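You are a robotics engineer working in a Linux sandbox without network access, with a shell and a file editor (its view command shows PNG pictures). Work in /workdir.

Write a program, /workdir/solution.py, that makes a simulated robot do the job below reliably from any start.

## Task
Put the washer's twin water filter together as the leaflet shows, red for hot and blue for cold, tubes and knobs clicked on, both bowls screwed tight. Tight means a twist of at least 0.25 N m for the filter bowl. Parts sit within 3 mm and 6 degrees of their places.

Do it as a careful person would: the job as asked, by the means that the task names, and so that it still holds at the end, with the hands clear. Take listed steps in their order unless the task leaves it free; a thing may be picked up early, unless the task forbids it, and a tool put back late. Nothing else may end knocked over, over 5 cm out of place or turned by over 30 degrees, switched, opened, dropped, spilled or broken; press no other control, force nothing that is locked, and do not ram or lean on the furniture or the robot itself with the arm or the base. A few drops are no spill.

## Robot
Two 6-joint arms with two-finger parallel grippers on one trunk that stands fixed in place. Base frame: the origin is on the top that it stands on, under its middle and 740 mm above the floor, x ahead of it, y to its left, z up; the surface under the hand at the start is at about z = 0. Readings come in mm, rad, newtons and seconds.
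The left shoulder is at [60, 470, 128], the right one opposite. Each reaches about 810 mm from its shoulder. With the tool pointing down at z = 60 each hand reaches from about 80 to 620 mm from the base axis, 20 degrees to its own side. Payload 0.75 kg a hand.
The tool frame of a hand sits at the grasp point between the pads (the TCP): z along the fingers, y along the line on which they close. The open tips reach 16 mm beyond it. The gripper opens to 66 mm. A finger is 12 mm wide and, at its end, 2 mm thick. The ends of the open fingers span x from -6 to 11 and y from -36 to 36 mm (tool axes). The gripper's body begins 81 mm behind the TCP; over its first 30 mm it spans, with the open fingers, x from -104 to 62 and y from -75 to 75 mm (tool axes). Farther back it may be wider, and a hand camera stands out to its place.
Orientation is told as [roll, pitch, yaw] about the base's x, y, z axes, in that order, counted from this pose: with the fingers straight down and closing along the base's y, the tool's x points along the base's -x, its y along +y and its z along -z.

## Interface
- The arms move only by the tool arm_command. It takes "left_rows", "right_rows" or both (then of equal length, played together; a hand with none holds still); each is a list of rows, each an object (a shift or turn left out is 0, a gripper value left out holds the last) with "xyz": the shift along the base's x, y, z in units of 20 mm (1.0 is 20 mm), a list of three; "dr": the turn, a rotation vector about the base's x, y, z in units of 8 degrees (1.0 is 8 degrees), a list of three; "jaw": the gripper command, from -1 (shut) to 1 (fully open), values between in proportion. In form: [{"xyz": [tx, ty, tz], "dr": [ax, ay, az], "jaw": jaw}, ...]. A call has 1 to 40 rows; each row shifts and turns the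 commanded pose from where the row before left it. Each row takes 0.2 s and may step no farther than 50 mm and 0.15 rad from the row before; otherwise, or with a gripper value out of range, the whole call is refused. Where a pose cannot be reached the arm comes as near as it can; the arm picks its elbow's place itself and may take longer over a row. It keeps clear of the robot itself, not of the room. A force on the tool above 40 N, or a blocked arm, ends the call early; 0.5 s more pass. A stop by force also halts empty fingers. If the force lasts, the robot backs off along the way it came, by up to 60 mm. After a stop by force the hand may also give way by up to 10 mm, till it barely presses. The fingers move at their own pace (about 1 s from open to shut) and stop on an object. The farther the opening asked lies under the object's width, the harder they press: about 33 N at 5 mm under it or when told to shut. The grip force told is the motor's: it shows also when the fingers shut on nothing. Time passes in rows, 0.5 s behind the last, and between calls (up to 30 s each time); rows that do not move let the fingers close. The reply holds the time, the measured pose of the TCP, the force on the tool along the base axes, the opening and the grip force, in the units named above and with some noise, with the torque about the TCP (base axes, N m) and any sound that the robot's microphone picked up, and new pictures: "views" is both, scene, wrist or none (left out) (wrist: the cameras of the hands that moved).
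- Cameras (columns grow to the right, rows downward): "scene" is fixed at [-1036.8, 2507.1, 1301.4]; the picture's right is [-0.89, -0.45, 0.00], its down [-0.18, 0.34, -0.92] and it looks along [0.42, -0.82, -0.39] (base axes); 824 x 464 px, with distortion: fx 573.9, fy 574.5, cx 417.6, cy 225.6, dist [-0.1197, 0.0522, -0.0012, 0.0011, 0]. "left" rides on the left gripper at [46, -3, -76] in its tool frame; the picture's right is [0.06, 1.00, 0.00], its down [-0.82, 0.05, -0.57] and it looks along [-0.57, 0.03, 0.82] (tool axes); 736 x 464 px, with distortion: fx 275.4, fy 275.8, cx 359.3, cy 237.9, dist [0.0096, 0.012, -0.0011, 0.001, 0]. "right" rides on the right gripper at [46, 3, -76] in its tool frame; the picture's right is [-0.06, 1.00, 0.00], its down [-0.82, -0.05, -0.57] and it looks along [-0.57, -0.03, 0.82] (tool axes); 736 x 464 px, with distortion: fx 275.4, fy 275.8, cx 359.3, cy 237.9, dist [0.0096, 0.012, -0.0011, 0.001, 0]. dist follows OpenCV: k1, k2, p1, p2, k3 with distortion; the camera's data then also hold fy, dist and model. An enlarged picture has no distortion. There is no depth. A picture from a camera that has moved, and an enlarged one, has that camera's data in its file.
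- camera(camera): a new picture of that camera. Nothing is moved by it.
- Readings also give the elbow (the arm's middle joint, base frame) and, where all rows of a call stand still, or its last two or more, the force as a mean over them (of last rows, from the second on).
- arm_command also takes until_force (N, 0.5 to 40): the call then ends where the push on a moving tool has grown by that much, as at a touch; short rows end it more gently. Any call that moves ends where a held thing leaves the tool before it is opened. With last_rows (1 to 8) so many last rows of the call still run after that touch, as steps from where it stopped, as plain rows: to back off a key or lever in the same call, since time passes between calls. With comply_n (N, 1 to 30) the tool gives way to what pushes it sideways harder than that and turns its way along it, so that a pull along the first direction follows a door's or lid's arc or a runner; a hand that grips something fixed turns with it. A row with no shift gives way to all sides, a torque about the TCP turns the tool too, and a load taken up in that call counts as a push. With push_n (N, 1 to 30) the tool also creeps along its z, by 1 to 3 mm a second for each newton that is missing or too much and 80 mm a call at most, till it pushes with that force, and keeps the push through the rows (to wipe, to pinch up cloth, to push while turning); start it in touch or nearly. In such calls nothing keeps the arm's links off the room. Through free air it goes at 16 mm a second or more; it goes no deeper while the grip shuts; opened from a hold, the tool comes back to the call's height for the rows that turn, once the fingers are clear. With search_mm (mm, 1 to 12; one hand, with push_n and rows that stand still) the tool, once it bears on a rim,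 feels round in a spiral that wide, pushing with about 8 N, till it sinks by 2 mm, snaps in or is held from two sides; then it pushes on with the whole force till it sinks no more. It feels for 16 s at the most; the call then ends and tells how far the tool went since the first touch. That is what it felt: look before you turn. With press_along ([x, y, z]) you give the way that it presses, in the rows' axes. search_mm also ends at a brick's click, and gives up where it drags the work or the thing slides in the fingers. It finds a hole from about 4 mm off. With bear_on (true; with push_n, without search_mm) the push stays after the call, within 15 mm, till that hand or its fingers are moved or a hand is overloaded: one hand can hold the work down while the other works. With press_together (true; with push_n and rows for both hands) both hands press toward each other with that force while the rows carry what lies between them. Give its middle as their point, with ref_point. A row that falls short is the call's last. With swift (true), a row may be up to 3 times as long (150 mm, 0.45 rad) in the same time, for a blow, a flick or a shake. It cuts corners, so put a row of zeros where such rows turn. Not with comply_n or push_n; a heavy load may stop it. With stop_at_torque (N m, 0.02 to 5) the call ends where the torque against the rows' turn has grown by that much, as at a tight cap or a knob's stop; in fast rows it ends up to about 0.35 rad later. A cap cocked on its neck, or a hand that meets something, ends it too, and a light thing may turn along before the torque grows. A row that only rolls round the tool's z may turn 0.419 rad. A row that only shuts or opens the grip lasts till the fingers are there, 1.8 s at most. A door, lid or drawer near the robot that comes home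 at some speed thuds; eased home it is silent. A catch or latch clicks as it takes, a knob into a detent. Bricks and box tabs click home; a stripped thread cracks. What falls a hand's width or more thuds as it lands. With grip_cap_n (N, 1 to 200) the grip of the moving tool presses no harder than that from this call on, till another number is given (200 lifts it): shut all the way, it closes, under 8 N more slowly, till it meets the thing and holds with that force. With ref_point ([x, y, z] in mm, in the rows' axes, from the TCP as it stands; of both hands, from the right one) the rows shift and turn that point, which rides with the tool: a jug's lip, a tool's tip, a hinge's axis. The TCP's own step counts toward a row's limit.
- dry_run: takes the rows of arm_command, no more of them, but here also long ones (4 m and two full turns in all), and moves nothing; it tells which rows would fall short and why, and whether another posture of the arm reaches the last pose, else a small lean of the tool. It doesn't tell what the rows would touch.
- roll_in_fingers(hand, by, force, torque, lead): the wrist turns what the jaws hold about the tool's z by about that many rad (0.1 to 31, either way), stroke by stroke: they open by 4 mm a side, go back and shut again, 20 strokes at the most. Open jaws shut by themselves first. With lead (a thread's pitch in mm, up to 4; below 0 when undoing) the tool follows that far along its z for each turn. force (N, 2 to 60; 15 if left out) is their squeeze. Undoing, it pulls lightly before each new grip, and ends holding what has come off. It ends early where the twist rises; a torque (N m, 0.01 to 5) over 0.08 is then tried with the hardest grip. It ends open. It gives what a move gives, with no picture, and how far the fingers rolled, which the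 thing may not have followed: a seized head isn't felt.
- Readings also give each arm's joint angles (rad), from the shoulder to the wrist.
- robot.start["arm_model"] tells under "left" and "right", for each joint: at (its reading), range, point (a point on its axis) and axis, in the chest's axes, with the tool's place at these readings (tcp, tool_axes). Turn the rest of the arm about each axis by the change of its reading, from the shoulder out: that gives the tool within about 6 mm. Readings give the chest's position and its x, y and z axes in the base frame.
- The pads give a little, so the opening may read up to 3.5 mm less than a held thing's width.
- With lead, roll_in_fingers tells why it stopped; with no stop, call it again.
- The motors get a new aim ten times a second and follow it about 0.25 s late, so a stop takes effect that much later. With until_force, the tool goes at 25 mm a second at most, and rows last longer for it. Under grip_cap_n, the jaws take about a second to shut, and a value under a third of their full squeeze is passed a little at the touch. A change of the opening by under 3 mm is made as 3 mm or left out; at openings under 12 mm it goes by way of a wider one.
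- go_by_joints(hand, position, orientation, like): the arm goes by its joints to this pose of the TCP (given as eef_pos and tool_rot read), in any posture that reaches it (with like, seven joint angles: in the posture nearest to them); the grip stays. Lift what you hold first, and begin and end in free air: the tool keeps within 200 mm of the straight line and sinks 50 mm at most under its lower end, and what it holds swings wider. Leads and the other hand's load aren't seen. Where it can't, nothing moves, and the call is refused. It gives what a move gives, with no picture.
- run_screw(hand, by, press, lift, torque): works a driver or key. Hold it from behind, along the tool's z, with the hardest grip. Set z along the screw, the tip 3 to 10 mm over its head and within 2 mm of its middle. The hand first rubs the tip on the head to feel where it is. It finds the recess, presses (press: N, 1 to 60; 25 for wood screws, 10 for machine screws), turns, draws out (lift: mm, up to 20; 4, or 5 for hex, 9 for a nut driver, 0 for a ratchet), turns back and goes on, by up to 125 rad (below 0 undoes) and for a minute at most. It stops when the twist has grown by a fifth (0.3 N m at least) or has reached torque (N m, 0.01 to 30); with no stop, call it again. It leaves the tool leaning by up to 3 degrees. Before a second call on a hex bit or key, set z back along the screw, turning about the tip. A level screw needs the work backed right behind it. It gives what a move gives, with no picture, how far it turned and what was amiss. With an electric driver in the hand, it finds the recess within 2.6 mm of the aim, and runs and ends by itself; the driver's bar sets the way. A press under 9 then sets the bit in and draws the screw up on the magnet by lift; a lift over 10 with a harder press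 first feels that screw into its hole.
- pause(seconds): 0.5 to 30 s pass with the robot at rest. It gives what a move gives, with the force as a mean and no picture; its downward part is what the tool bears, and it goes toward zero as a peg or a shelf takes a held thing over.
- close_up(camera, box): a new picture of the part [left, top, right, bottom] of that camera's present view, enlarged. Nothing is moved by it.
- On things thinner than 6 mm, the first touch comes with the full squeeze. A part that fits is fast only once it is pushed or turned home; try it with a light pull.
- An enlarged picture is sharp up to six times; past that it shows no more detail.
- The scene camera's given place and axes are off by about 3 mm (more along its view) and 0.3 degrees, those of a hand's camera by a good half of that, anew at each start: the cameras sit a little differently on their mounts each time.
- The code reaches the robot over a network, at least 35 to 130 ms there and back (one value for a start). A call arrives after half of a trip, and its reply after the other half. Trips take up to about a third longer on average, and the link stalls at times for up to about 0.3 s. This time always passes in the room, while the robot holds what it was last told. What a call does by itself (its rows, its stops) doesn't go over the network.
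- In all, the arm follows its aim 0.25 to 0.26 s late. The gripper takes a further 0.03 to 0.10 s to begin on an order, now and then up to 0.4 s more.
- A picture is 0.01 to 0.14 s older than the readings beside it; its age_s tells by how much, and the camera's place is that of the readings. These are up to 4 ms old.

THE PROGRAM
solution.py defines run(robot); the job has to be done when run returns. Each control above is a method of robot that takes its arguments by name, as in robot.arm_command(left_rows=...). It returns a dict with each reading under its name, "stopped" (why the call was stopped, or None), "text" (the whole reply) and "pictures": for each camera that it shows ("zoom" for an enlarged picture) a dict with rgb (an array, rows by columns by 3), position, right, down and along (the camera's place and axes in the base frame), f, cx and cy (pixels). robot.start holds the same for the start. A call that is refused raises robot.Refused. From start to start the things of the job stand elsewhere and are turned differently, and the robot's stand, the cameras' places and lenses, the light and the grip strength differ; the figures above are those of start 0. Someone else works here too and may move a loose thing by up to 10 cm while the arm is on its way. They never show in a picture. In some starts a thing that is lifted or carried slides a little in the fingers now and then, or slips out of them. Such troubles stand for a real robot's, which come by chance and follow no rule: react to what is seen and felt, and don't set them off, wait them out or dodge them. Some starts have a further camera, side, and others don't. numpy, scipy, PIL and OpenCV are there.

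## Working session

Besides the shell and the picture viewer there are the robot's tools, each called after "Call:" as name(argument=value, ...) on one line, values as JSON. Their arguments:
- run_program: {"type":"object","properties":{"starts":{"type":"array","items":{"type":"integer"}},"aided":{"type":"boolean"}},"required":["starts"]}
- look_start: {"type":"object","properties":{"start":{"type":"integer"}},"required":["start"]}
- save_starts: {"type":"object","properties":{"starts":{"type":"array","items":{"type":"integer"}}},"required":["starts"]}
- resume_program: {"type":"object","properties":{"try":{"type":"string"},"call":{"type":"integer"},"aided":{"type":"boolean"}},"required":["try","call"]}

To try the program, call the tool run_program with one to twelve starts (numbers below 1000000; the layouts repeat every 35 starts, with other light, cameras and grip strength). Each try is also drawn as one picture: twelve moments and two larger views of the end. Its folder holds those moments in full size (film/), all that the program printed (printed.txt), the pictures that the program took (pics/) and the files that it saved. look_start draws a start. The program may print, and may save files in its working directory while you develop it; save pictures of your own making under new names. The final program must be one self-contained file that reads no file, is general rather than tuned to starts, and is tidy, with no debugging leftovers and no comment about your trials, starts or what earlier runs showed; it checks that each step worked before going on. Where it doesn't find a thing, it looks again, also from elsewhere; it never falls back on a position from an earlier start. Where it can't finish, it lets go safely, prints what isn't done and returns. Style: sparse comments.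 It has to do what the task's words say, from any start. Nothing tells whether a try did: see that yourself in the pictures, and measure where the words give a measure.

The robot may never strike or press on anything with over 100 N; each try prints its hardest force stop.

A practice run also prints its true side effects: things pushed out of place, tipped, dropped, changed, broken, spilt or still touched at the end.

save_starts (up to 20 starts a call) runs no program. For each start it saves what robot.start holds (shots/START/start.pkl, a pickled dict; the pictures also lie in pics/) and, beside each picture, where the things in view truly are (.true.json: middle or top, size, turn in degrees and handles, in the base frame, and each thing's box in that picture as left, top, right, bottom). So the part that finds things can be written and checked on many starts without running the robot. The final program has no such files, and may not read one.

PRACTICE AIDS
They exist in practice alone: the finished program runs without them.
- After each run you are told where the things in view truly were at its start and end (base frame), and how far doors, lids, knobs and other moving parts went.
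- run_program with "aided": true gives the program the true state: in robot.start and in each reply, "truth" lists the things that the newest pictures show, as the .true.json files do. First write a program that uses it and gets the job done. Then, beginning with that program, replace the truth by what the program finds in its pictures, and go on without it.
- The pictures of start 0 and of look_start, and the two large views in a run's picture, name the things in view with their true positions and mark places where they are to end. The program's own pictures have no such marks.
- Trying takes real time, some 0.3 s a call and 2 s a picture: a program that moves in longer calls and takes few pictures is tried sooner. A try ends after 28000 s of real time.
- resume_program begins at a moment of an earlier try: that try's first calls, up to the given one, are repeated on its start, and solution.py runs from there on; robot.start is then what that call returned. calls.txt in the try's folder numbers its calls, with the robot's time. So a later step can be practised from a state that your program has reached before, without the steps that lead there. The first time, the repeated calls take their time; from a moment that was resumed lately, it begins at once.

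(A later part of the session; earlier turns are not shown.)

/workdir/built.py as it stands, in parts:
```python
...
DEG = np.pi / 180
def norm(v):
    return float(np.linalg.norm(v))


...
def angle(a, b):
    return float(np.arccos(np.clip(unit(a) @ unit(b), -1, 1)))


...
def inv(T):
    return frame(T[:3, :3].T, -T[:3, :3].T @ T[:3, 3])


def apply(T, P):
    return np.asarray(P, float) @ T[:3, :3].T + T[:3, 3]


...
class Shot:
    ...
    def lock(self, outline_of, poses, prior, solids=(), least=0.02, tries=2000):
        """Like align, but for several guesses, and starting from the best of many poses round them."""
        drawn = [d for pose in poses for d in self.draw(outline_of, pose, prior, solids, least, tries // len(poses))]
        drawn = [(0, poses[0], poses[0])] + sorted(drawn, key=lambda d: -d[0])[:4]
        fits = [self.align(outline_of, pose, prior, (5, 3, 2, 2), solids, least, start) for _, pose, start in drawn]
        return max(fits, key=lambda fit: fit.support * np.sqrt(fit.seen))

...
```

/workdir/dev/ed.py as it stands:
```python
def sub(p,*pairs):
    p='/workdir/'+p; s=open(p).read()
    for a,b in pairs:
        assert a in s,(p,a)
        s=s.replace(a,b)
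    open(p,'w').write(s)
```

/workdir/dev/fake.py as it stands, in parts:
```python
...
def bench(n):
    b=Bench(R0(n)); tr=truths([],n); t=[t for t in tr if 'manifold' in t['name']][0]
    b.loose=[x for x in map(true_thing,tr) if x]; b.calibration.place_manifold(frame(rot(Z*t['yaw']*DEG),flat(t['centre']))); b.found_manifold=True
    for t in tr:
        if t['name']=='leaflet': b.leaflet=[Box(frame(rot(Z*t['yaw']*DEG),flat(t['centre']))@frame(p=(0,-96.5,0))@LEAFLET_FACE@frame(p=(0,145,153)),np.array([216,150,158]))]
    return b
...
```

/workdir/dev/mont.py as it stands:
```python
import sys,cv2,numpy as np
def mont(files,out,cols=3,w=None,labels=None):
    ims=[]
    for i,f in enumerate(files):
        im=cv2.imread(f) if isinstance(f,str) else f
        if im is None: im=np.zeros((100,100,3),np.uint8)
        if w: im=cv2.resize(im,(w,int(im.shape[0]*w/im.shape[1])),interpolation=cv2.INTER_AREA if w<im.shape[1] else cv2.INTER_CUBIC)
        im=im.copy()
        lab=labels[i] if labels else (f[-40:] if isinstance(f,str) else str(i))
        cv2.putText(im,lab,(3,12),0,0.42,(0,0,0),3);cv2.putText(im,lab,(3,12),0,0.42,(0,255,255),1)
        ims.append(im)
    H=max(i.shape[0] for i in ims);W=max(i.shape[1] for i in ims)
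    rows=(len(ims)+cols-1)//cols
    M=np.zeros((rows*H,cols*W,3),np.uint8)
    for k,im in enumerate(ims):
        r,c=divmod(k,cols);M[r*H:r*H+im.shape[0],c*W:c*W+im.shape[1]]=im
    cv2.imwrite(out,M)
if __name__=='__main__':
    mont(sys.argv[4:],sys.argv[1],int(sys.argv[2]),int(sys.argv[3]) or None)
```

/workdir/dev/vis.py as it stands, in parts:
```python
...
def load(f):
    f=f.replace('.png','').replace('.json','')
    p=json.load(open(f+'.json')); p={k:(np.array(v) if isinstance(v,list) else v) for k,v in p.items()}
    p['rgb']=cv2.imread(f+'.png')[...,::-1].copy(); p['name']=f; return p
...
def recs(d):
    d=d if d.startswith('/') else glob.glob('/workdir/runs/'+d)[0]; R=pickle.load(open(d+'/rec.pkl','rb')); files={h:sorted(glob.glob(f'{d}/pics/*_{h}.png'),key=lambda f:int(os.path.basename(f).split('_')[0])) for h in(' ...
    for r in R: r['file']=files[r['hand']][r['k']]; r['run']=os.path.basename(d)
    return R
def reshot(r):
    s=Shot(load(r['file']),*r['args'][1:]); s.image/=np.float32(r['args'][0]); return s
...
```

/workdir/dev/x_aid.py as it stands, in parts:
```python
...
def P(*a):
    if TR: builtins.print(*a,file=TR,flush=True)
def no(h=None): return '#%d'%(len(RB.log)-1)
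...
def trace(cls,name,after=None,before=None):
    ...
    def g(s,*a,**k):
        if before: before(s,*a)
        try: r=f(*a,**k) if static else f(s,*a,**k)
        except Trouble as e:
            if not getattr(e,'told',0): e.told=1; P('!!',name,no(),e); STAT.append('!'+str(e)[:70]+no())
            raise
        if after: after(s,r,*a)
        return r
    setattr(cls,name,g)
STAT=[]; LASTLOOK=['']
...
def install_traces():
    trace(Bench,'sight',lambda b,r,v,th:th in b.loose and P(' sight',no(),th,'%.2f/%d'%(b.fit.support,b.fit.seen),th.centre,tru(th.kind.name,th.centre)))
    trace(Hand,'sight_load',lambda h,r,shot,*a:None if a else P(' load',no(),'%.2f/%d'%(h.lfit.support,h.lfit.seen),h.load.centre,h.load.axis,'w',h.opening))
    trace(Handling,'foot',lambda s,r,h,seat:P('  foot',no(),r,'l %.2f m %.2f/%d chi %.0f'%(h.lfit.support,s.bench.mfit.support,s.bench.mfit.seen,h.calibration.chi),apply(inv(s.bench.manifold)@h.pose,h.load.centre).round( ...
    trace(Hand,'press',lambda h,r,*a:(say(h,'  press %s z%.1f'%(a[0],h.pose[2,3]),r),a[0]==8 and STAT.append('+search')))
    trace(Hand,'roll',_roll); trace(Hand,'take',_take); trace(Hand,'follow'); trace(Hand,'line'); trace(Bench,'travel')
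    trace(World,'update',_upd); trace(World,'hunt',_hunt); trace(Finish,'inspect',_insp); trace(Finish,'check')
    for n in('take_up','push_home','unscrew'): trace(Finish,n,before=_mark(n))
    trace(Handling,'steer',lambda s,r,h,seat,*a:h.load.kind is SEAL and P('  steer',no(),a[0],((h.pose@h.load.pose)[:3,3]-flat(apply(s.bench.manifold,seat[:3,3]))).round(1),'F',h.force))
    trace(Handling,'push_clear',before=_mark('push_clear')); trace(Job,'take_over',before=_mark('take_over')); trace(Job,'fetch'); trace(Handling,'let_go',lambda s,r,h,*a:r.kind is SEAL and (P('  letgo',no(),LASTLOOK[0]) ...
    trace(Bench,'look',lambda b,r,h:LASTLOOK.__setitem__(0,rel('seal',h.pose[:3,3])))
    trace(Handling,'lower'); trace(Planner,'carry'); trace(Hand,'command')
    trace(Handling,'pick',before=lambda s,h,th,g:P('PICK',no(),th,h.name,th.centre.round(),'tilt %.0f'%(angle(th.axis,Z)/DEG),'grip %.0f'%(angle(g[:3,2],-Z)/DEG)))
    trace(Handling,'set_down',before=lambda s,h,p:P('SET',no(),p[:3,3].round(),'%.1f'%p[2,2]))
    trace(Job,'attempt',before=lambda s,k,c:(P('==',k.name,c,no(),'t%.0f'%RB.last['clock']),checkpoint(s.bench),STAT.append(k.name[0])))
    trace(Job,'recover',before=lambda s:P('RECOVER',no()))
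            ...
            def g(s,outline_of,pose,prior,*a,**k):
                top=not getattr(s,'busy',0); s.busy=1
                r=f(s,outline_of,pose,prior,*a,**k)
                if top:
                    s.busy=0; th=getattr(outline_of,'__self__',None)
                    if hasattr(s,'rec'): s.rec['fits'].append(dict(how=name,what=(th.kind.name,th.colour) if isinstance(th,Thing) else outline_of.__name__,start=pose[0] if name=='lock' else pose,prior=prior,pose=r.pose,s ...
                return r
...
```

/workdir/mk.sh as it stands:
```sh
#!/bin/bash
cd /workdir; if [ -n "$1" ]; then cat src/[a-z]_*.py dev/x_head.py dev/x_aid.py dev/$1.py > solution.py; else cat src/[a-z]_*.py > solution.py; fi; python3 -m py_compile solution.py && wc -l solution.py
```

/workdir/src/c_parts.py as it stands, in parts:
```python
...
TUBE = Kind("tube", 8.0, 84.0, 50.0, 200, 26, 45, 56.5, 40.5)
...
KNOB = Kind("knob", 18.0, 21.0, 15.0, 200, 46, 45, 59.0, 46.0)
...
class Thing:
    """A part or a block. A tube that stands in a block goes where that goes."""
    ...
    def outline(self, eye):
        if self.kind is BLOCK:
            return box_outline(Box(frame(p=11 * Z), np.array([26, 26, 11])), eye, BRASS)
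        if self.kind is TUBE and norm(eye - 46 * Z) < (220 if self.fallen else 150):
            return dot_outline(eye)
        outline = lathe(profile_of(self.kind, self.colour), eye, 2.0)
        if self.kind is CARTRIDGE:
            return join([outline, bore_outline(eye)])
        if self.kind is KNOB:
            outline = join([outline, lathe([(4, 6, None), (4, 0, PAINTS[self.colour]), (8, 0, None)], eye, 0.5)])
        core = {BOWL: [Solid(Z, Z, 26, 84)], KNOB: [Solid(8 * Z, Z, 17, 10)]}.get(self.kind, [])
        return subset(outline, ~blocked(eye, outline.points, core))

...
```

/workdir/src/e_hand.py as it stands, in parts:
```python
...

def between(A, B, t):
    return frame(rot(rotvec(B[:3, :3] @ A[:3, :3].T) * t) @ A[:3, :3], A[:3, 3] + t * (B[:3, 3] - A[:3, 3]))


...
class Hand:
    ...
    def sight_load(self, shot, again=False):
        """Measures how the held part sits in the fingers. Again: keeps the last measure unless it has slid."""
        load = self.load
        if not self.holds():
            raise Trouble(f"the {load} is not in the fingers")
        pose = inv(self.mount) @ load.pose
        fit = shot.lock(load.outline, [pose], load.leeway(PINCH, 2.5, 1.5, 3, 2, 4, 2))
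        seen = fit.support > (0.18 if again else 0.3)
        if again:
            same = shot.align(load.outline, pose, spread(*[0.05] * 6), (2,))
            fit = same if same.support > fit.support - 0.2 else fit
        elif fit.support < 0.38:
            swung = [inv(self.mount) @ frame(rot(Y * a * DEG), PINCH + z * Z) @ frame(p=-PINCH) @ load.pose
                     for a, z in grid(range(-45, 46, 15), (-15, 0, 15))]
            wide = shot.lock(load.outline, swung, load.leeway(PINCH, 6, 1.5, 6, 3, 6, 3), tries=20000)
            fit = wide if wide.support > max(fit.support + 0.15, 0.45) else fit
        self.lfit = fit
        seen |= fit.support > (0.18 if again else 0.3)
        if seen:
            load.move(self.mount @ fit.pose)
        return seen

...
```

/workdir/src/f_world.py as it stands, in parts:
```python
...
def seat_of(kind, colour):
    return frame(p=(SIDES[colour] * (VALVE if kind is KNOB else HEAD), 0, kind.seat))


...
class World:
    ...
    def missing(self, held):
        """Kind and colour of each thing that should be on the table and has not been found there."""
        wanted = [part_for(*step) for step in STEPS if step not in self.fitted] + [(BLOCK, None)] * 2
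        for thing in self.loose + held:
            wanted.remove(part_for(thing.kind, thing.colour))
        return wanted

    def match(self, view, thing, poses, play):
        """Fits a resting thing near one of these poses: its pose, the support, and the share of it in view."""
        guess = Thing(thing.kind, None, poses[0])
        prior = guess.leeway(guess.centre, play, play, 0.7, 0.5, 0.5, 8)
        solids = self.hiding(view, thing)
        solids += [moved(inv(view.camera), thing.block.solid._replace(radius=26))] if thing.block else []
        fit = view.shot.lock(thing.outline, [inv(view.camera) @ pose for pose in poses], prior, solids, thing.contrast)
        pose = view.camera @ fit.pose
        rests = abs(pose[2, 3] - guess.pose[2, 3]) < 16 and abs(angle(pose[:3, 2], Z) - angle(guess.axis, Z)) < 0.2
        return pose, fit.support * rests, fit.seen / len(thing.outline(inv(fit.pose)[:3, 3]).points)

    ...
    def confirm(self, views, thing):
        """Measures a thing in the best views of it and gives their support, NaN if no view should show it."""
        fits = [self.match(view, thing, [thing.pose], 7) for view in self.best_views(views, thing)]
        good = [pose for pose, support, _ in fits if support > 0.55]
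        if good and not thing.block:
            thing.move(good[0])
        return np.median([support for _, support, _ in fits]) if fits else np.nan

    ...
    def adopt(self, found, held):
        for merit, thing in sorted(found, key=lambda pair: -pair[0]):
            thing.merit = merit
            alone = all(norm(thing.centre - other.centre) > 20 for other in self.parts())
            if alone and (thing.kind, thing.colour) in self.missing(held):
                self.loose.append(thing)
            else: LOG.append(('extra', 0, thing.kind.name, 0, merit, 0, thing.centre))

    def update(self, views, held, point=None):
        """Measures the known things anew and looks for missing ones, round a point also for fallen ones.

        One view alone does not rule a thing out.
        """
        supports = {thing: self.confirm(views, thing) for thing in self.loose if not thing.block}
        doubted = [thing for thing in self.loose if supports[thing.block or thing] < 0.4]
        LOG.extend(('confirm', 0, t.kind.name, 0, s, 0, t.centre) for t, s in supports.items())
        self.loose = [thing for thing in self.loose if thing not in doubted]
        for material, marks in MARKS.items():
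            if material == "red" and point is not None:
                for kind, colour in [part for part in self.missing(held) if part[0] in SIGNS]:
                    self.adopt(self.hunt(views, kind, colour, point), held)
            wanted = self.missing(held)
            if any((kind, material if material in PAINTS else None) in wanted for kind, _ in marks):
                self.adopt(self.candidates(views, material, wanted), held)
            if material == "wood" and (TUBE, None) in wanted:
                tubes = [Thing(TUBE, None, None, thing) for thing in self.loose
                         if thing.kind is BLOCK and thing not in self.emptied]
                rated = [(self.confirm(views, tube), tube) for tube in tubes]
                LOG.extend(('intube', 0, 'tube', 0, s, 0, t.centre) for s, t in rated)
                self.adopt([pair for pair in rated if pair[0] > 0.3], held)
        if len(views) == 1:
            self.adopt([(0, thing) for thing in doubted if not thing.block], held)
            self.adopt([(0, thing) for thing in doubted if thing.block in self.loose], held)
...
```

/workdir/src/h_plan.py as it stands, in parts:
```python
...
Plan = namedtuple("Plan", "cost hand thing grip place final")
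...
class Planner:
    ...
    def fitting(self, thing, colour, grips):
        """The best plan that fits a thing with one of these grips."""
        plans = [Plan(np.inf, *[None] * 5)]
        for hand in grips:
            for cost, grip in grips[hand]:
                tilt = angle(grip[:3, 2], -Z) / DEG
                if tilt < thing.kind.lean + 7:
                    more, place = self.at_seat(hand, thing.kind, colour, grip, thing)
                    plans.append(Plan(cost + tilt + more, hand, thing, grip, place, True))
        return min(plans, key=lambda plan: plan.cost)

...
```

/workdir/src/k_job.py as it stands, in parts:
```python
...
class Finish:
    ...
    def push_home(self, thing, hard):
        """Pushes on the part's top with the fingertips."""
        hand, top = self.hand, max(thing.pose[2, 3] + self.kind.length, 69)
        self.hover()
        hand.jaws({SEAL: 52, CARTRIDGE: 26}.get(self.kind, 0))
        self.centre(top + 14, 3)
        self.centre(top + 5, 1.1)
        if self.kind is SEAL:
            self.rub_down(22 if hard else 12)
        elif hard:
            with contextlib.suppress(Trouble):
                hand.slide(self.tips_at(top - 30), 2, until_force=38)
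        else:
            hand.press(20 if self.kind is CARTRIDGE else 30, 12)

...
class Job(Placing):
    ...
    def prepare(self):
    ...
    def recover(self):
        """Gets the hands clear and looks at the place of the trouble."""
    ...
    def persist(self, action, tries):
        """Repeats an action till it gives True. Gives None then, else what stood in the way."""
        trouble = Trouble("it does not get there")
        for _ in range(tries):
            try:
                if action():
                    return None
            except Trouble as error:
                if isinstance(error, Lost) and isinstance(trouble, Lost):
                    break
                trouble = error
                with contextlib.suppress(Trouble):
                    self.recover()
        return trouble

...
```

```bash
cd /workdir/dev; ./r <<'E'
from ed import sub
sub('src/h_plan.py',('Plan(cost + tilt + more, hand','Plan(cost + max(tilt, tilt ** 2 / 30) + more, hand'))
sub('src/e_hand.py',('''            fit = wide if wide.support > max(fit.support + 0.15, 0.45) else fit
''','''            better = wide.support * np.sqrt(min(wide.seen / max(fit.seen, 1), 1)) > fit.support + 0.15
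            fit = wide if better and wide.support > 0.45 else fit
'''))
sub('src/c_parts.py',('        if self.kind is KNOB:\n            outline = join','        if self.kind is KNOB and eye[2] < -0.3 * norm(eye):\n            outline = join'))
sub('src/f_world.py',('fit.seen / len(thing.outline(inv(fit.pose)[:3, 3]).points)','fit.seen / (len(thing.outline(inv(fit.pose)[:3, 3]).points) + 1)'),
('''            wanted = self.missing(held)
            if any(''','''            if (KNOB, material) in self.missing(held):
                knob = Thing(KNOB, material, self.manifold @ seat_of(KNOB, material), fallen=True)
                self.adopt([pair for pair in [(self.confirm(views, knob), knob)] if pair[0] > 0.6], held)
            wanted = self.missing(held)
            if any('''))
E
./r <<'E'
from vis import *
import re
for d in sorted(glob.glob('/workdir/runs/04[01]*')):
    R=None
    for m in re.finditer(r'PICK .*tube .* tilt \d grip.*\n.*\n sight #(\d+) tube ([\d.]+)/(1[01]\d|12\d) .*T\[(.*)\]/(\d+)',open(d+'/trace.txt').read()):
        R=R or {r['call']:r for r in recs(d)}; r=R[int(m[1])]; f=[f for f in r['fits'] if f['what'][0]=='tube']
        if not f or int(m[3])<107: continue
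        f=f[-1]; s=reshot(r); out=[]
        for fallen in (True,False):
            th=Thing(TUBE,None,r['camera']@f['start'],fallen=fallen); g=s.lock(th.outline,[f['start']],f['prior'],tries=4000); out.append('%.2f/%d %s'%(g.support,g.seen,apply(r['camera']@g.pose,42*Z).round(1)))
        e=inv(f['start'])[:3,3]-46*Z
        print(d[-3:],m[1],'d%.0f a%.0f'%(norm(e),angle(e,Z)/DEG),*out,m[4],m[5])
E
```

```text
243 239 d163 a15 0.65/108 [ 435.7 -261.6   44.7] 0.74/103 [ 435.8 -262.2   44.8]  435 -272   42 0
250 268 d166 a15 0.37/120 [  40.3 -160.9   45.3] 0.57/103 [  39.7 -161.8   45.4]   32 -161   42 0
256 231 d165 a15 0.43/120 [323.4 122.3  42.2] 0.77/103 [322.  124.1  43.3] 323 124  42 0
262 189 d175 a16 0.18/120 [254.4  98.6  69.7] 0.43/103 [253.6 102.3  67.4] 245  64  44 138
268 233 d169 a15 0.62/120 [259.1 236.1  43.5] 0.72/103 [258.9 236.9  45. ] 256 236  42 0
274 255 d166 a15 0.58/120 [ 139.8 -142.4   30.4] 0.77/103 [ 140.2 -141.8   30.3]  140 -144   42 180
277 215 d174 a14 0.30/114 [ 417.2 -358.3   43.1] 0.43/103 [ 416.4 -359.4   43.6]  413 -362   42 0
277 234 d173 a17 0.53/120 [ 419.7 -357.1   29. ] 0.54/103 [ 418.6 -359.    28.8]  413 -362   42 0
289 219 d171 a15 0.71/114 [180.1 180.9  43.3] 0.95/103 [179.8 181.   44.5] 174 183  42 0
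289 248 d171 a16 0.63/102 [237.9 152.3  29.4] 0.81/103 [235.9 153.2  28.9] 229 156  42 0
```

```bash
cd /workdir/dev; ./r <<'E'
from ed import sub
sub('src/c_parts.py',('''        if self.kind is TUBE and norm(eye - 46 * Z) < (220 if self.fallen else 150):
''','''        if self.kind is TUBE and norm(eye - 46 * Z) < (220 if self.fallen and norm(eye[:2]) > 80 else 150):
'''))
sub('src/e_hand.py',('''

def between(A''','''

FAULTS = Trouble, ArithmeticError, ValueError, cv2.error


def between(A'''))
sub('src/k_job.py',('''            except Trouble as error:
                if isinstance(error, Lost)''','''            except FAULTS as error:
                if isinstance(error, Lost)'''),
('''                with contextlib.suppress(Trouble):
                    self.recover()''','''                with contextlib.suppress(*FAULTS):
                    self.recover()'''),
('''        with contextlib.suppress(Trouble):
            self.prepare()''','''        with contextlib.suppress(*FAULTS):
            self.prepare()'''))
sub('dev/x_aid.py',('''        if after: after(s,r,*a)
''','''        except Exception as e:
            if not getattr(e,'told',0): e.told=1; P('!!CRASH',name,no(),__import__('traceback').format_exc()); STAT.append('!CRASH '+str(e)[:70]+no())
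            raise
        if after: after(s,r,*a)
'''),("    trace(Handling,'lower');","    trace(Job,'prepare'); trace(Handling,'lower');"))
E
cd ..; ./mk.sh all; free -m | head -2
```

```text
2300 solution.py
               total        used        free      shared  buff/cache   available
Mem:            3984         377        3365          13         495        3607
```

Call:
run_program(starts=[312,301,305,307,317,323,331,338], aided=true)

```text
start 312: the program ran to its end; ended at 1158 s after 694 calls; force stops 0; side effects: none; picture: runs/042_start312/film.png
truly, at the start (base frame, mm): filter manifold middle [237.0, 11.0, 31.0], turned 85.0 degrees; red cartridge middle [433.0, -254.0, 34.0], turned -79.0 degrees; bowl seal middle [228.0, -291.0, 5.0], turned -14.0 degrees; blue cartridge middle [354.0, 29.0, 34.0], turned -49.0 degrees; filter bowl middle [389.0, 313.0, 28.0], turned 126.0 degrees; strainer tube middle [333.0, -271.0, 42.0], turned -59.0 degrees; filter bowl middle [376.0, -129.0, 28.0], turned -152.0 degrees; holder block middle [333.0, -271.0, 11.0], turned -59.0 degrees; leaflet middle [583.0, -21.0, 133.0], turned -94.0 degrees; holder block middle [205.0, 338.0, 11.0], turned -87.0 degrees
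truly, at the end (base frame, mm): filter manifold middle [236.0, 10.0, 31.0], turned 84.0 degrees; bowl seal middle [240.0, 67.0, 44.0], turned 45.0 degrees; red cartridge middle [231.0, -48.0, 74.0], turned -46.0 degrees; blue cartridge middle [242.0, 68.0, 74.0], turned -136.0 degrees; strainer tube middle [242.0, 67.0, 82.0], turned 175.0 degrees; filter bowl middle [242.0, 67.0, 94.0], turned -86.0 degrees; strainer tube middle [230.0, -48.0, 82.0], turned 15.0 degrees; filter bowl middle [230.0, -48.0, 94.0], turned -99.0 degrees; blue valve knob middle [249.0, 137.0, 57.0], turned 131.0 degrees; holder block middle [205.0, 338.0, 11.0], turned -87.0 degrees; holder block middle [335.0, -280.0, 11.0], turned -51.0 degrees
fitted 10 374MB s !the seal is not where it was#41 !stopped in row 9 (right hand): the arm was blocked; the commanded pose#53 s high15 +push_home +push_home s t t c c b !stopped in row 4 (left hand): the held thing left the tool; the comman#327 b b !the bowl is not in the fingers#375 b b b b k !the hand does not get to the red knob#591 k k +search k +search +take_over

start 301: the program ran to its end; ended at 936 s after 580 calls; force stops 0; side effects: none; picture: runs/042_start301/film.png
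truly, at the start (base frame, mm): filter manifold middle [215.0, -35.0, 31.0], turned 117.0 degrees; bowl seal middle [116.0, 331.0, 5.0], turned -81.0 degrees; red cartridge middle [199.0, -247.0, 34.0], turned 109.0 degrees; bowl seal middle [400.0, 16.0, 5.0], turned -60.0 degrees; blue cartridge middle [209.0, 173.0, 34.0], turned 3.0 degrees; strainer tube middle [293.0, 384.0, 42.0], turned -126.0 degrees; filter bowl middle [449.0, 156.0, 28.0], turned -2.0 degrees; red valve knob middle [378.0, 445.0, 11.0], turned -111.0 degrees; strainer tube middle [423.0, -224.0, 42.0], turned -123.0 degrees; filter bowl middle [295.0, -405.0, 28.0], turned -148.0 degrees; blue valve knob middle [397.0, -146.0, 11.0], turned -164.0 degrees; holder block middle [423.0, -224.0, 11.0], turned -123.0 degrees; leaflet middle [632.0, -25.0, 133.0], turned -84.0 degrees; holder block middle [293.0, 384.0, 11.0], turned -126.0 degrees
truly, at the end (base frame, mm): filter manifold middle [215.0, -35.0, 31.0], turned 117.0 degrees; bowl seal middle [189.0, 16.0, 44.0], turned -28.0 degrees; red cartridge middle [242.0, -87.0, 74.0], turned -163.0 degrees; bowl seal middle [241.0, -86.0, 44.0], turned -40.0 degrees; blue cartridge middle [189.0, 17.0, 74.0], turned -25.0 degrees; strainer tube middle [188.0, 17.0, 82.0], turned 149.0 degrees; filter bowl middle [188.0, 17.0, 94.0], turned -134.0 degrees; red valve knob middle [274.0, -149.0, 57.0], turned -37.0 degrees; strainer tube middle [242.0, -86.0, 82.0], turned -6.0 degrees; filter bowl middle [242.0, -86.0, 94.0], turned 165.0 degrees; blue valve knob middle [156.0, 79.0, 57.0], turned 179.0 degrees; holder block middle [293.0, 383.0, 11.0], turned -126.0 degrees; holder block middle [423.0, -223.0, 11.0], turned -123.0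 degrees
fitted 10 227MB s s s high15 +push_home t +search t c c b b b b k k k

start 305: the program ran to its end; ended at 977 s after 624 calls; force stops 0; side effects: none; picture: runs/042_start305/film.png
truly, at the start (base frame, mm): filter manifold middle [293.0, 74.0, 31.0], turned -98.0 degrees; red cartridge middle [214.0, -250.0, 34.0], turned -19.0 degrees; bowl seal middle [108.0, -96.0, 5.0], turned -21.0 degrees; blue cartridge middle [37.0, 189.0, 34.0], turned -116.0 degrees; strainer tube middle [444.0, 381.0, 42.0], turned -114.0 degrees; filter bowl middle [447.0, 226.0, 28.0], turned 64.0 degrees; red valve knob middle [358.0, 494.0, 11.0], turned 72.0 degrees; strainer tube middle [416.0, -290.0, 42.0], turned -103.0 degrees; filter bowl middle [87.0, -309.0, 28.0], turned 56.0 degrees; blue valve knob middle [223.0, -403.0, 11.0], turned -77.0 degrees; holder block middle [416.0, -290.0, 11.0], turned -103.0 degrees; leaflet middle [641.0, -66.0, 133.0], turned -85.0 degrees; holder block middle [444.0, 381.0, 11.0], turned -114.0 degrees
truly, at the end (base frame, mm): filter manifold middle [289.0, 77.0, 31.0], turned -100.0 degrees; bowl seal middle [297.0, 133.0, 44.0], turned -29.0 degrees; red cartridge middle [298.0, 134.0, 74.0], turned 75.0 degrees; blue cartridge middle [278.0, 20.0, 74.0], turned -27.0 degrees; strainer tube middle [298.0, 134.0, 82.0], turned -146.0 degrees; filter bowl middle [298.0, 134.0, 94.0], turned -87.0 degrees; red valve knob middle [310.0, 203.0, 57.0], turned -27.0 degrees; strainer tube middle [279.0, 19.0, 82.0], turned -88.0 degrees; filter bowl middle [279.0, 19.0, 94.0], turned -37.0 degrees; holder block middle [445.0, 381.0, 11.0], turned -114.0 degrees; holder block middle [414.0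, -290.0, 11.0], turned -103.0 degrees
fitted 10 231MB s s t t c c c b b b b !the hand does not get to the bowl#389 b !the hand does not get to the bowl#414 b !the hand does not get to the bowl#439 b b b k k

start 307: the program ran to its end; ended at 694 s after 424 calls; force stops 0; side effects: none; picture: runs/042_start307/film.png
truly, at the start (base frame, mm): filter manifold middle [253.0, -157.0, 31.0], turned 126.0 degrees; bowl seal middle [443.0, 65.0, 5.0], turned 35.0 degrees; red cartridge middle [444.0, -242.0, 34.0], turned -41.0 degrees; bowl seal middle [234.0, -408.0, 5.0], turned 62.0 degrees; blue cartridge middle [460.0, -34.0, 34.0], turned -30.0 degrees; strainer tube middle [383.0, 318.0, 42.0], turned -89.0 degrees; filter bowl middle [200.0, 85.0, 28.0], turned -7.0 degrees; red valve knob middle [282.0, 239.0, 11.0], turned -137.0 degrees; strainer tube middle [352.0, -384.0, 42.0], turned -75.0 degrees; filter bowl middle [491.0, -353.0, 28.0], turned -80.0 degrees; blue valve knob middle [362.0, -482.0, 11.0], turned -161.0 degrees; holder block middle [352.0, -384.0, 11.0], turned -75.0 degrees; leaflet middle [618.0, -10.0, 133.0], turned -92.0 degrees; holder block middle [383.0, 318.0, 11.0], turned -89.0 degrees
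truly, at the end (base frame, mm): filter manifold middle [253.0, -157.0, 31.0], turned 126.0 degrees; bowl seal middle [219.0, -110.0, 58.0], turned 93.0 degrees; red cartridge middle [444.0, -242.0, 34.0], turned -41.0 degrees; bowl seal middle [286.0, -204.0, 45.0], turned -147.0 degrees; blue cartridge middle [460.0, -34.0, 34.0], turned -30.0 degrees; filter bowl middle [200.0, 85.0, 28.0], turned -7.0 degrees; strainer tube middle [352.0, -384.0, 42.0], turned -75.0 degrees; filter bowl middle [491.0, -353.0, 28.0], turned -80.0 degrees; blue valve knob middle [362.0, -482.0, 11.0], turned -161.0 degrees; holder block middle [352.0, -384.0, 11.0], turned -75.0 degrees; holder block middle [383.0, 318.0, 11.0], turned -89.0 degrees
Stopped: no free way. Not done: seal (blue), tube (red), tube (blue), cartridge (red), cartridge (blue), bowl (red), bowl (blue), knob (red), knob (blue)
fitted 2 270MB s !stopped in row 7 (right hand): the held thing left the tool; the comma#50 s s !the manifold is not where it was#130 s high13 +push_home !out of reach#167 s !no free way#186 s !no free way#203 s !no free way#220 s !no free way#237 s !no free way#254 s !no free way#271 s !no free way#288 s !no free way#305 s !no free way#322 s !no free way#339 s !no free way#356 s !no free way#373 s !no free way#390 s !no free way#407

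start 317: the program ran to its end; ended at 852 s after 552 calls; force stops 0; side effects: none; picture: runs/042_start317/film.png
truly, at the start (base frame, mm): filter manifold middle [262.0, 24.0, 31.0], turned -89.0 degrees; bowl seal middle [202.0, 300.0, 5.0], turned -136.0 degrees; red cartridge middle [420.0, -233.0, 34.0], turned 26.0 degrees; bowl seal middle [112.0, -207.0, 5.0], turned -96.0 degrees; blue cartridge middle [216.0, 399.0, 34.0], turned 131.0 degrees; strainer tube middle [353.0, 314.0, 42.0], turned -83.0 degrees; filter bowl middle [391.0, 61.0, 28.0], turned -174.0 degrees; red valve knob middle [98.0, -22.0, 11.0], turned 146.0 degrees; strainer tube middle [255.0, -405.0, 42.0], turned -99.0 degrees; filter bowl middle [445.0, -353.0, 28.0], turned 57.0 degrees; blue valve knob middle [252.0, -195.0, 11.0], turned -104.0 degrees; holder block middle [255.0, -405.0, 11.0], turned -99.0 degrees; leaflet middle [588.0, 27.0, 133.0], turned -96.0 degrees; holder block middle [353.0, 314.0, 11.0], turned -83.0 degrees
truly, at the end (base frame, mm): filter manifold middle [262.0, 24.0, 31.0], turned -89.0 degrees; bowl seal middle [260.0, 82.0, 44.0], turned 20.0 degrees; red cartridge middle [261.0, 83.0, 74.0], turned 77.0 degrees; bowl seal middle [262.0, -34.0, 44.0], turned -128.0 degrees; blue cartridge middle [262.0, -35.0, 74.0], turned -144.0 degrees; strainer tube middle [261.0, 82.0, 82.0], turned -100.0 degrees; filter bowl middle [261.0, 82.0, 94.0], turned 72.0 degrees; red valve knob middle [260.0, 152.0, 57.0], turned 92.0 degrees; strainer tube middle [262.0, -34.0, 82.0], turned -91.0 degrees; filter bowl middle [262.0, -34.0, 94.0], turned 76.0 degrees; blue valve knob middle [263.0, -104.0, 57.0], turned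 -94.0 degrees; holder block middle [255.0, -404.0, 11.0], turned -99.0 degrees; holder block middle [353.0, 315.0, 11.0], turned -83.0 degrees
fitted 10 271MB s !stopped in row 8 (left hand): the held thing left the tool; the comman#49 s s t t +push_home c c b b b b k k

start 323: the program ran to its end; ended at 809 s after 545 calls; force stops 0; side effects: none; picture: runs/042_start323/film.png
truly, at the start (base frame, mm): filter manifold middle [305.0, -20.0, 31.0], turned -90.0 degrees; bowl seal middle [439.0, 35.0, 5.0], turned -172.0 degrees; red cartridge middle [343.0, -292.0, 34.0], turned 13.0 degrees; bowl seal middle [166.0, -107.0, 5.0], turned -96.0 degrees; blue cartridge middle [182.0, 84.0, 34.0], turned 151.0 degrees; strainer tube middle [314.0, 346.0, 42.0], turned -121.0 degrees; filter bowl middle [443.0, -132.0, 28.0], turned 24.0 degrees; red valve knob middle [387.0, 241.0, 11.0], turned 24.0 degrees; strainer tube middle [260.0, -308.0, 42.0], turned -87.0 degrees; filter bowl middle [307.0, -413.0, 28.0], turned -30.0 degrees; blue valve knob middle [421.0, -297.0, 11.0], turned 164.0 degrees; holder block middle [260.0, -308.0, 11.0], turned -87.0 degrees; leaflet middle [634.0, 49.0, 133.0], turned -89.0 degrees; holder block middle [314.0, 346.0, 11.0], turned -121.0 degrees
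truly, at the end (base frame, mm): filter manifold middle [304.0, -19.0, 31.0], turned -90.0 degrees; bowl seal middle [303.0, 39.0, 44.0], turned -99.0 degrees; red cartridge middle [305.0, 40.0, 74.0], turned 49.0 degrees; bowl seal middle [304.0, -76.0, 44.0], turned -138.0 degrees; blue cartridge middle [305.0, -77.0, 74.0], turned 104.0 degrees; strainer tube middle [304.0, 39.0, 82.0], turned -157.0 degrees; filter bowl middle [304.0, 39.0, 94.0], turned -139.0 degrees; red valve knob middle [304.0, 109.0, 57.0], turned -34.0 degrees; strainer tube middle [304.0, -77.0, 82.0], turned -76.0 degrees; filter bowl middle [304.0, -77.0, 94.0], turned -146.0 degrees; blue valve knob middle [304.0, -147.0, 57.0], turned -127.0 degrees; holder block middle [315.0, 347.0, 11.0], turned -121.0 degrees; holder block middle [260.0, -308.0, 11.0], turned -87.0 degrees
fitted 10 228MB s s s t +search t c c b b b b k k

start 331: the program ran to its end; ended at 1006 s after 654 calls; force stops 0; side effects: none; picture: runs/042_start331/film.png
truly, at the start (base frame, mm): filter manifold middle [293.0, -21.0, 31.0], turned -88.0 degrees; bowl seal middle [429.0, 127.0, 5.0], turned 71.0 degrees; red cartridge middle [186.0, -212.0, 34.0], turned -31.0 degrees; blue cartridge middle [239.0, 340.0, 34.0], turned 103.0 degrees; strainer tube middle [283.0, 261.0, 42.0], turned -97.0 degrees; filter bowl middle [417.0, -105.0, 28.0], turned -128.0 degrees; red valve knob middle [163.0, 96.0, 11.0], turned 114.0 degrees; strainer tube middle [405.0, -312.0, 42.0], turned -59.0 degrees; filter bowl middle [537.0, -416.0, 28.0], turned -75.0 degrees; blue valve knob middle [295.0, -350.0, 11.0], turned -36.0 degrees; holder block middle [405.0, -312.0, 11.0],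 turned -59.0 degrees; holder block middle [283.0, 261.0, 11.0], turned -97.0 degrees; leaflet middle [596.0, -108.0, 133.0], turned -87.0 degrees
truly, at the end (base frame, mm): filter manifold middle [290.0, -21.0, 31.0], turned -88.0 degrees; bowl seal middle [290.0, 37.0, 44.0], turned -145.0 degrees; red cartridge middle [288.0, 37.0, 74.0], turned -152.0 degrees; bowl seal middle [292.0, -79.0, 44.0], turned -54.0 degrees; blue cartridge middle [292.0, -78.0, 74.0], turned 71.0 degrees; strainer tube middle [289.0, 37.0, 82.0], turned -100.0 degrees; filter bowl middle [289.0, 37.0, 94.0], turned 172.0 degrees; red valve knob middle [287.0, 107.0, 57.0], turned 119.0 degrees; strainer tube middle [292.0, -79.0, 82.0], turned -27.0 degrees; filter bowl middle [292.0, -79.0, 94.0], turned -50.0 degrees; blue valve knob middle [294.0, -149.0, 57.0], turned 29.0 degrees; holder block middle [406.0, -312.0, 11.0], turned -59.0 degrees; holder block middle [282.0, 262.0, 11.0], turned -97.0 degrees
fitted 10 271MB s !stopped in row 5 (left hand): the held thing left the tool; the comman#51 s +take_over high14 +take_up s high14 +push_home s high16 +push_home +push_home t t c c c b b b b b k k

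start 338: the program ran to its end; ended at 936 s after 642 calls; force stops 0; side effects: none; picture: runs/042_start338/film.png
truly, at the start (base frame, mm): filter manifold middle [361.0, 5.0, 31.0], turned -84.0 degrees; bowl seal middle [144.0, 207.0, 5.0], turned -6.0 degrees; red cartridge middle [134.0, 27.0, 34.0], turned 180.0 degrees; bowl seal middle [234.0, -324.0, 5.0], turned -175.0 degrees; blue cartridge middle [218.0, 500.0, 34.0], turned 14.0 degrees; strainer tube middle [280.0, 363.0, 42.0], turned -80.0 degrees; filter bowl middle [500.0, 434.0, 28.0], turned -29.0 degrees; red valve knob middle [411.0, 316.0, 11.0], turned -138.0 degrees; strainer tube middle [445.0, -226.0, 42.0], turned -101.0 degrees; filter bowl middle [337.0, -317.0, 28.0], turned -79.0 degrees; blue valve knob middle [165.0, -248.0, 11.0], turned 147.0 degrees; holder block middle [445.0, -226.0, 11.0], turned -101.0 degrees; holder block middle [280.0, 363.0, 11.0], turned -80.0 degrees; leaflet middle [576.0, 138.0, 133.0], turned -86.0 degrees
truly, at the end (base frame, mm): filter manifold middle [356.0, 1.0, 31.0], turned -85.0 degrees; bowl seal middle [351.0, 58.0, 44.0], turned 31.0 degrees; red cartridge middle [350.0, 59.0, 74.0], turned -160.0 degrees; bowl seal middle [362.0, -57.0, 44.0], turned -135.0 degrees; blue cartridge middle [361.0, -56.0, 74.0], turned -158.0 degrees; strainer tube middle [351.0, 59.0, 82.0], turned -95.0 degrees; filter bowl middle [351.0, 59.0, 94.0], turned 86.0 degrees; red valve knob middle [346.0, 129.0, 57.0], turned -143.0 degrees; strainer tube middle [361.0, -57.0, 82.0], turned -91.0 degrees; filter bowl middle [361.0, -57.0, 94.0], turned -107.0 degrees; blue valve knob middle [366.0, -126.0, 57.0], turned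 178.0 degrees; holder block middle [282.0, 365.0, 11.0], turned -81.0 degrees; holder block middle [446.0, -227.0, 11.0], turned -102.0 degrees
fitted 10 228MB s high16 +push_home high4 +push_home s t t +push_home c c c !the blue cartridge is not where it was#342 c b b b b k k
```

```bash
cd /workdir/runs; awk '/^== seal blue/{f=1} f' 042_start307/trace.txt | head -42 | cut -c1-150 | sed "s/\['head.*//"; grep -E '^(!!|RECOVER|PICK| update| sight| hunt)' 042_start312/trace.txt | head -14 | cut -c1-200
```

```text
== seal blue #106 t187
PICK #106 seal left [447.  52.   4.] tilt 0 grip 15
 update #109 1 cbl:0.64 cse:0.74 missing []
 sight #109 seal 0.74/167 [453.    60.22   3.64] T[443  65   5]/0
 sight #111 seal 0.76/151 [452.8   59.79   3.63] T[443  65   5]/0
 load #121 1.00/101 [  2.99 -26.27  17.26] [ 0.26  0.   -0.97] w 4.1
  foot #124 [ -2.64  19.05 145.26] l 0.88 m 0.97/118 chi 1 [ 75.1  -9.5 149.7] R[ 75.4 -10.3 149. ]/8
  foot #126 [-2.8   3.73 77.74] l 0.65 m 0.99/116 chi 3 [62.8 -0.8 82.1] R[63.2 -1.4 82. ]/12
  steer #129 70 [ 0.6 -0.3 69.6] F [-3.1  9.8 -1.9]
!! foot #130 the manifold is not where it was
RECOVER #130
 update #143 4 cbl:1.00 cca:0.76 ckn:0.88 cca:0.78 cbo:0.62 cbo:0.77 missing []
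== seal blue #143 t250
 load #144 0.92/102 [  2.82 -26.28  16.52] [ 0.25  0.   -0.97] w 3.8
  foot #146 [ -9.41  20.33 146.68] l 0.84 m 0.93/115 chi 1 [ 80.   -4.7 151.1] R[ 80.3  -5.2 151. ]/8
  foot #148 [-0.15  4.13 76.39] l 0.71 m 0.98/114 chi 0 [61.5 -3.2 80.8] R[62.1 -3.1 80. ]/10
  steer #149 70 [ 0.3  0.2 69.7] F [-1.6  5.3  0.5]
  foot #150 [ 0.36  0.75 68.61] l 0.58 m 0.93/106 chi 2 [58.9 -5.1 73. ] R[58.9 -5.7 73. ]/10
  steer #151 62 [ 0.7  0.  62. ] F [ 0.7 -4.6  1.6]
  steer #157 62 [ 0.1  0.3 57.1] F [ 2.7 -7.2  2.4]
  steer #157 58 [ 0.1  0.3 57.1] F [ 2.7 -7.2  2.4]
  steer #158 53.5 [ 0.  -0.2 53.5] F [ 3.2 -8.5  5.9]
  letgo #160 R[58.  -0.1 58. ]/8
  after R[58.  -0.1 58. ]/8
 inspect #165 seal 0.70/112 high 13.0 R[58.  -0.1 58. ]/8
 push_home #166
!! line #167 out of reach
RECOVER #167
 update #185 5 cbl:1.00 ckn:0.99 cca:0.77 cca:0.62 cbo:0.70 missing []
== seal blue #185 t311
!! travel #186 no free way
RECOVER #186
 update #202 5 cbl:1.00 ckn:0.96 cca:0.76 cca:0.68 cbo:0.76 missing []
== seal blue #202 t338
!! travel #203 no free way
RECOVER #203
 update #219 5 cbl:1.00 ckn:0.98 cca:0.79 cca:0.68 cbo:0.81 missing []
== seal blue #219 t365
!! travel #220 no free way
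RECOVER #220
 update #236 5 cbl:1.00 ckn:0.98 cca:0.79 cca:0.71 cbo:0.88 missing []
== seal blue #236 t392
 update #37 14 itu:0.73 itu:0.84 missing []
PICK #37 seal right [ 232. -292.    5.] tilt 0 grip 0
 update #39 1 ckn:0.80 cca:0.64 cbo:0.77 cse:0.82 missing []
 sight #39 seal 0.83/178 [ 233.13 -289.71    5.31] T[ 228 -291    5]/0
 sight #41 seal 0.00/161 [ 233.13 -289.71    5.31] T[ 148 -328    5]/0
!! pick #41 the seal is not where it was
RECOVER #41
!! follow #53 stopped in row 9 (right hand): the arm was blocked; the commanded pose is now the measured one
 hunt #57 seal 4 [('0.88', array([ 152., -327.,    6.]), 1, 'T[ 148 -328    5]/0')]
 update #57 4 cbl:0.96 cca:0.76 ckn:0.77 cca:0.65 cse:0.90 cse:0.00 missing []
PICK #57 seal right [ 152. -327.    6.] tilt 1 grip 0
 update #59 1 cbl:0.95 ckn:0.82 cse:0.78 cse:0.86 missing []
 sight #59 seal 0.89/178 [ 153.06 -326.97    5.68] T[ 148 -328    5]/0
 sight #61 seal 0.94/155 [ 153.06 -326.92    5.07] T[ 148 -328    5]/0
```

```bash
cd /workdir/dev; ./r <<'E'
from vis import *
import fake
b=fake.bench(1)
for run,calls in (('042_start312',(51,53,54,588,589,590,591)),('042_start305',(386,387,388,389,414,439))):
  L=pickle.load(open('/workdir/runs/%s/log.pkl'%run,'rb'))
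  for i in calls:
    n,a,r=L[i]; h=[h for h in b.hands if h.name+'_rows' in a][0]; q=np.array(r[h.name+'_joint angles'])[[0,1,3,4,5,6]]*h.arm.signs
    print(i,len(a[h.name+'_rows']),r[h.name+'_eef_pos'],'el',r[h.name+'_elbow'],q,'F',r[h.name+'_force'],[l[:150] for l in r['text'].split('\n') if l and not l.startswith(('left','right','chest','clock','truth','stops so','head'))])
E
grep -B4 -A1 -E 'does not get to' ../runs/042_start305/trace.txt | cut -c1-120 | head -8;  grep -E '^PICK' ../runs/042_start305/trace.txt | grep bowl; grep -B4 -E 'does not get to' ../runs/042_start312/trace.txt | cut -c1-120
```

```text
51 5 [201.5, -284.7, 231.3] el [22.0, -520.9, 426.9] [ 0.92 -0.41  1.96 -0.01  1.6   1.29] F [3.3, 4.3, 2.8] []
53 10 [189.5, -333.2, 217.7] el [-29.0, -561.8, 405.8] [ 0.81 -0.63  2.16  0.01  1.52  0.26] F [1.7, -0.4, -1.9] ['the right upper arm leant on something, up to 35 N', 'stopped in row 9 (right hand): the arm was blocked; the commanded pose is now the measured one']
54 12 [243.6, -319.3, 226.3] el [19.1, -504.0, 429.1] [ 0.69 -0.37  1.95 -0.    1.61 -1.35] F [-2.8, -3.0, -3.2] []
588 1 [127.1, 325.6, 30.5] el [53.0, 479.0, 433.9] [-0.94 -0.23  2.58 -0.18  1.03 -0.38] F [1.1, -0.5, 2.5] []
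589 1 [127.0, 325.7, 30.4] el [53.0, 479.0, 433.9] [-0.94 -0.23  2.59 -0.19  1.03 -0.38] F [0.4, -0.4, 3.1] []
590 1 [126.9, 325.8, 30.3] el [53.0, 479.0, 433.9] [-0.94 -0.23  2.59 -0.19  1.03 -0.38] F [0.5, -0.3, 2.9] []
591 1 [126.8, 325.8, 30.3] el [53.0, 479.0, 433.9] [-0.94 -0.23  2.59 -0.19  1.03 -0.38] F [1.3, -0.2, 1.8] []
386 3 [97.8, -311.2, 46.8] el [59.0, -470.9, 434.0] [ 0.76 -0.2   2.6   0.5   1.17  1.15] F [0.3, -0.1, 2.1] []
387 3 [97.7, -311.3, 46.7] el [59.0, -470.9, 434.0] [ 0.76 -0.2   2.6   0.5   1.17  1.15] F [0.9, 0.2, 2.5] []
388 3 [97.6, -311.4, 46.6] el [59.0, -470.9, 434.0] [ 0.76 -0.2   2.6   0.5   1.17  1.15] F [1.9, 0.0, 1.9] []
389 3 [97.5, -311.4, 46.6] el [59.0, -470.9, 434.0] [ 0.76 -0.2   2.6   0.5   1.17  1.15] F [1.0, -0.2, 2.4] []
414 9 [120.1, -322.4, 64.8] el [84.9, -457.1, 432.9] [ 0.49 -0.1   2.54  0.55  1.36 -2.25] F [1.4, 2.0, -3.5] []
439 3 [98.6, -311.7, 47.6] el [57.9, -471.9, 434.2] [ 0.76 -0.2   2.6   0.5   1.17  1.16] F [1.0, -0.2, 1.6] []
PICK #378 bowl right [  92. -313.   28.] tilt 90 grip 60
 update #381 1 ckn:1.00 cbo:0.60 missing []
 sight #381 bowl 0.63/182 [  87.2  -312.24   25.72] T[  87 -309   28]/90
 sight #383 bowl 0.63/171 [  87.25 -312.63   24.93] T[  87 -309   28]/90
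!! pick #389 the hand does not get to the bowl
RECOVER #389
--
PICK #404 bowl right [  90. -315.   24.] tilt 89 grip 45
PICK #265 bowl left [453. 221.  27.] tilt 90 grip 90
PICK #285 bowl left [320. 341.  29.] tilt 89 grip 45
PICK #303 bowl left [319. 340.  46.] tilt 0 grip 0
PICK #378 bowl right [  92. -313.   28.] tilt 90 grip 60
PICK #404 bowl right [  90. -315.   24.] tilt 89 grip 45
PICK #429 bowl right [  90. -314.   26.] tilt 89 grip 60
PICK #454 bowl right [  90. -314.   25.] tilt 89 grip 90
PICK #472 bowl right [138.  -1.  27.] tilt 89 grip 60
PICK #490 bowl left [140.  -1.  45.] tilt 1 grip 0
PICK #581 red knob left [126. 334.  10.] tilt 0 grip 15
 update #583 1 cbl:1.00 ckn:1.00 missing []
 sight #583 red knob 1.00/56 [126.8  333.34  10.61] T[127 331  11]/0
 sight #585 red knob 1.00/56 [127.4  332.96  10.33] T[127 331  11]/0
!! pick #591 the hand does not get to the red knob
```

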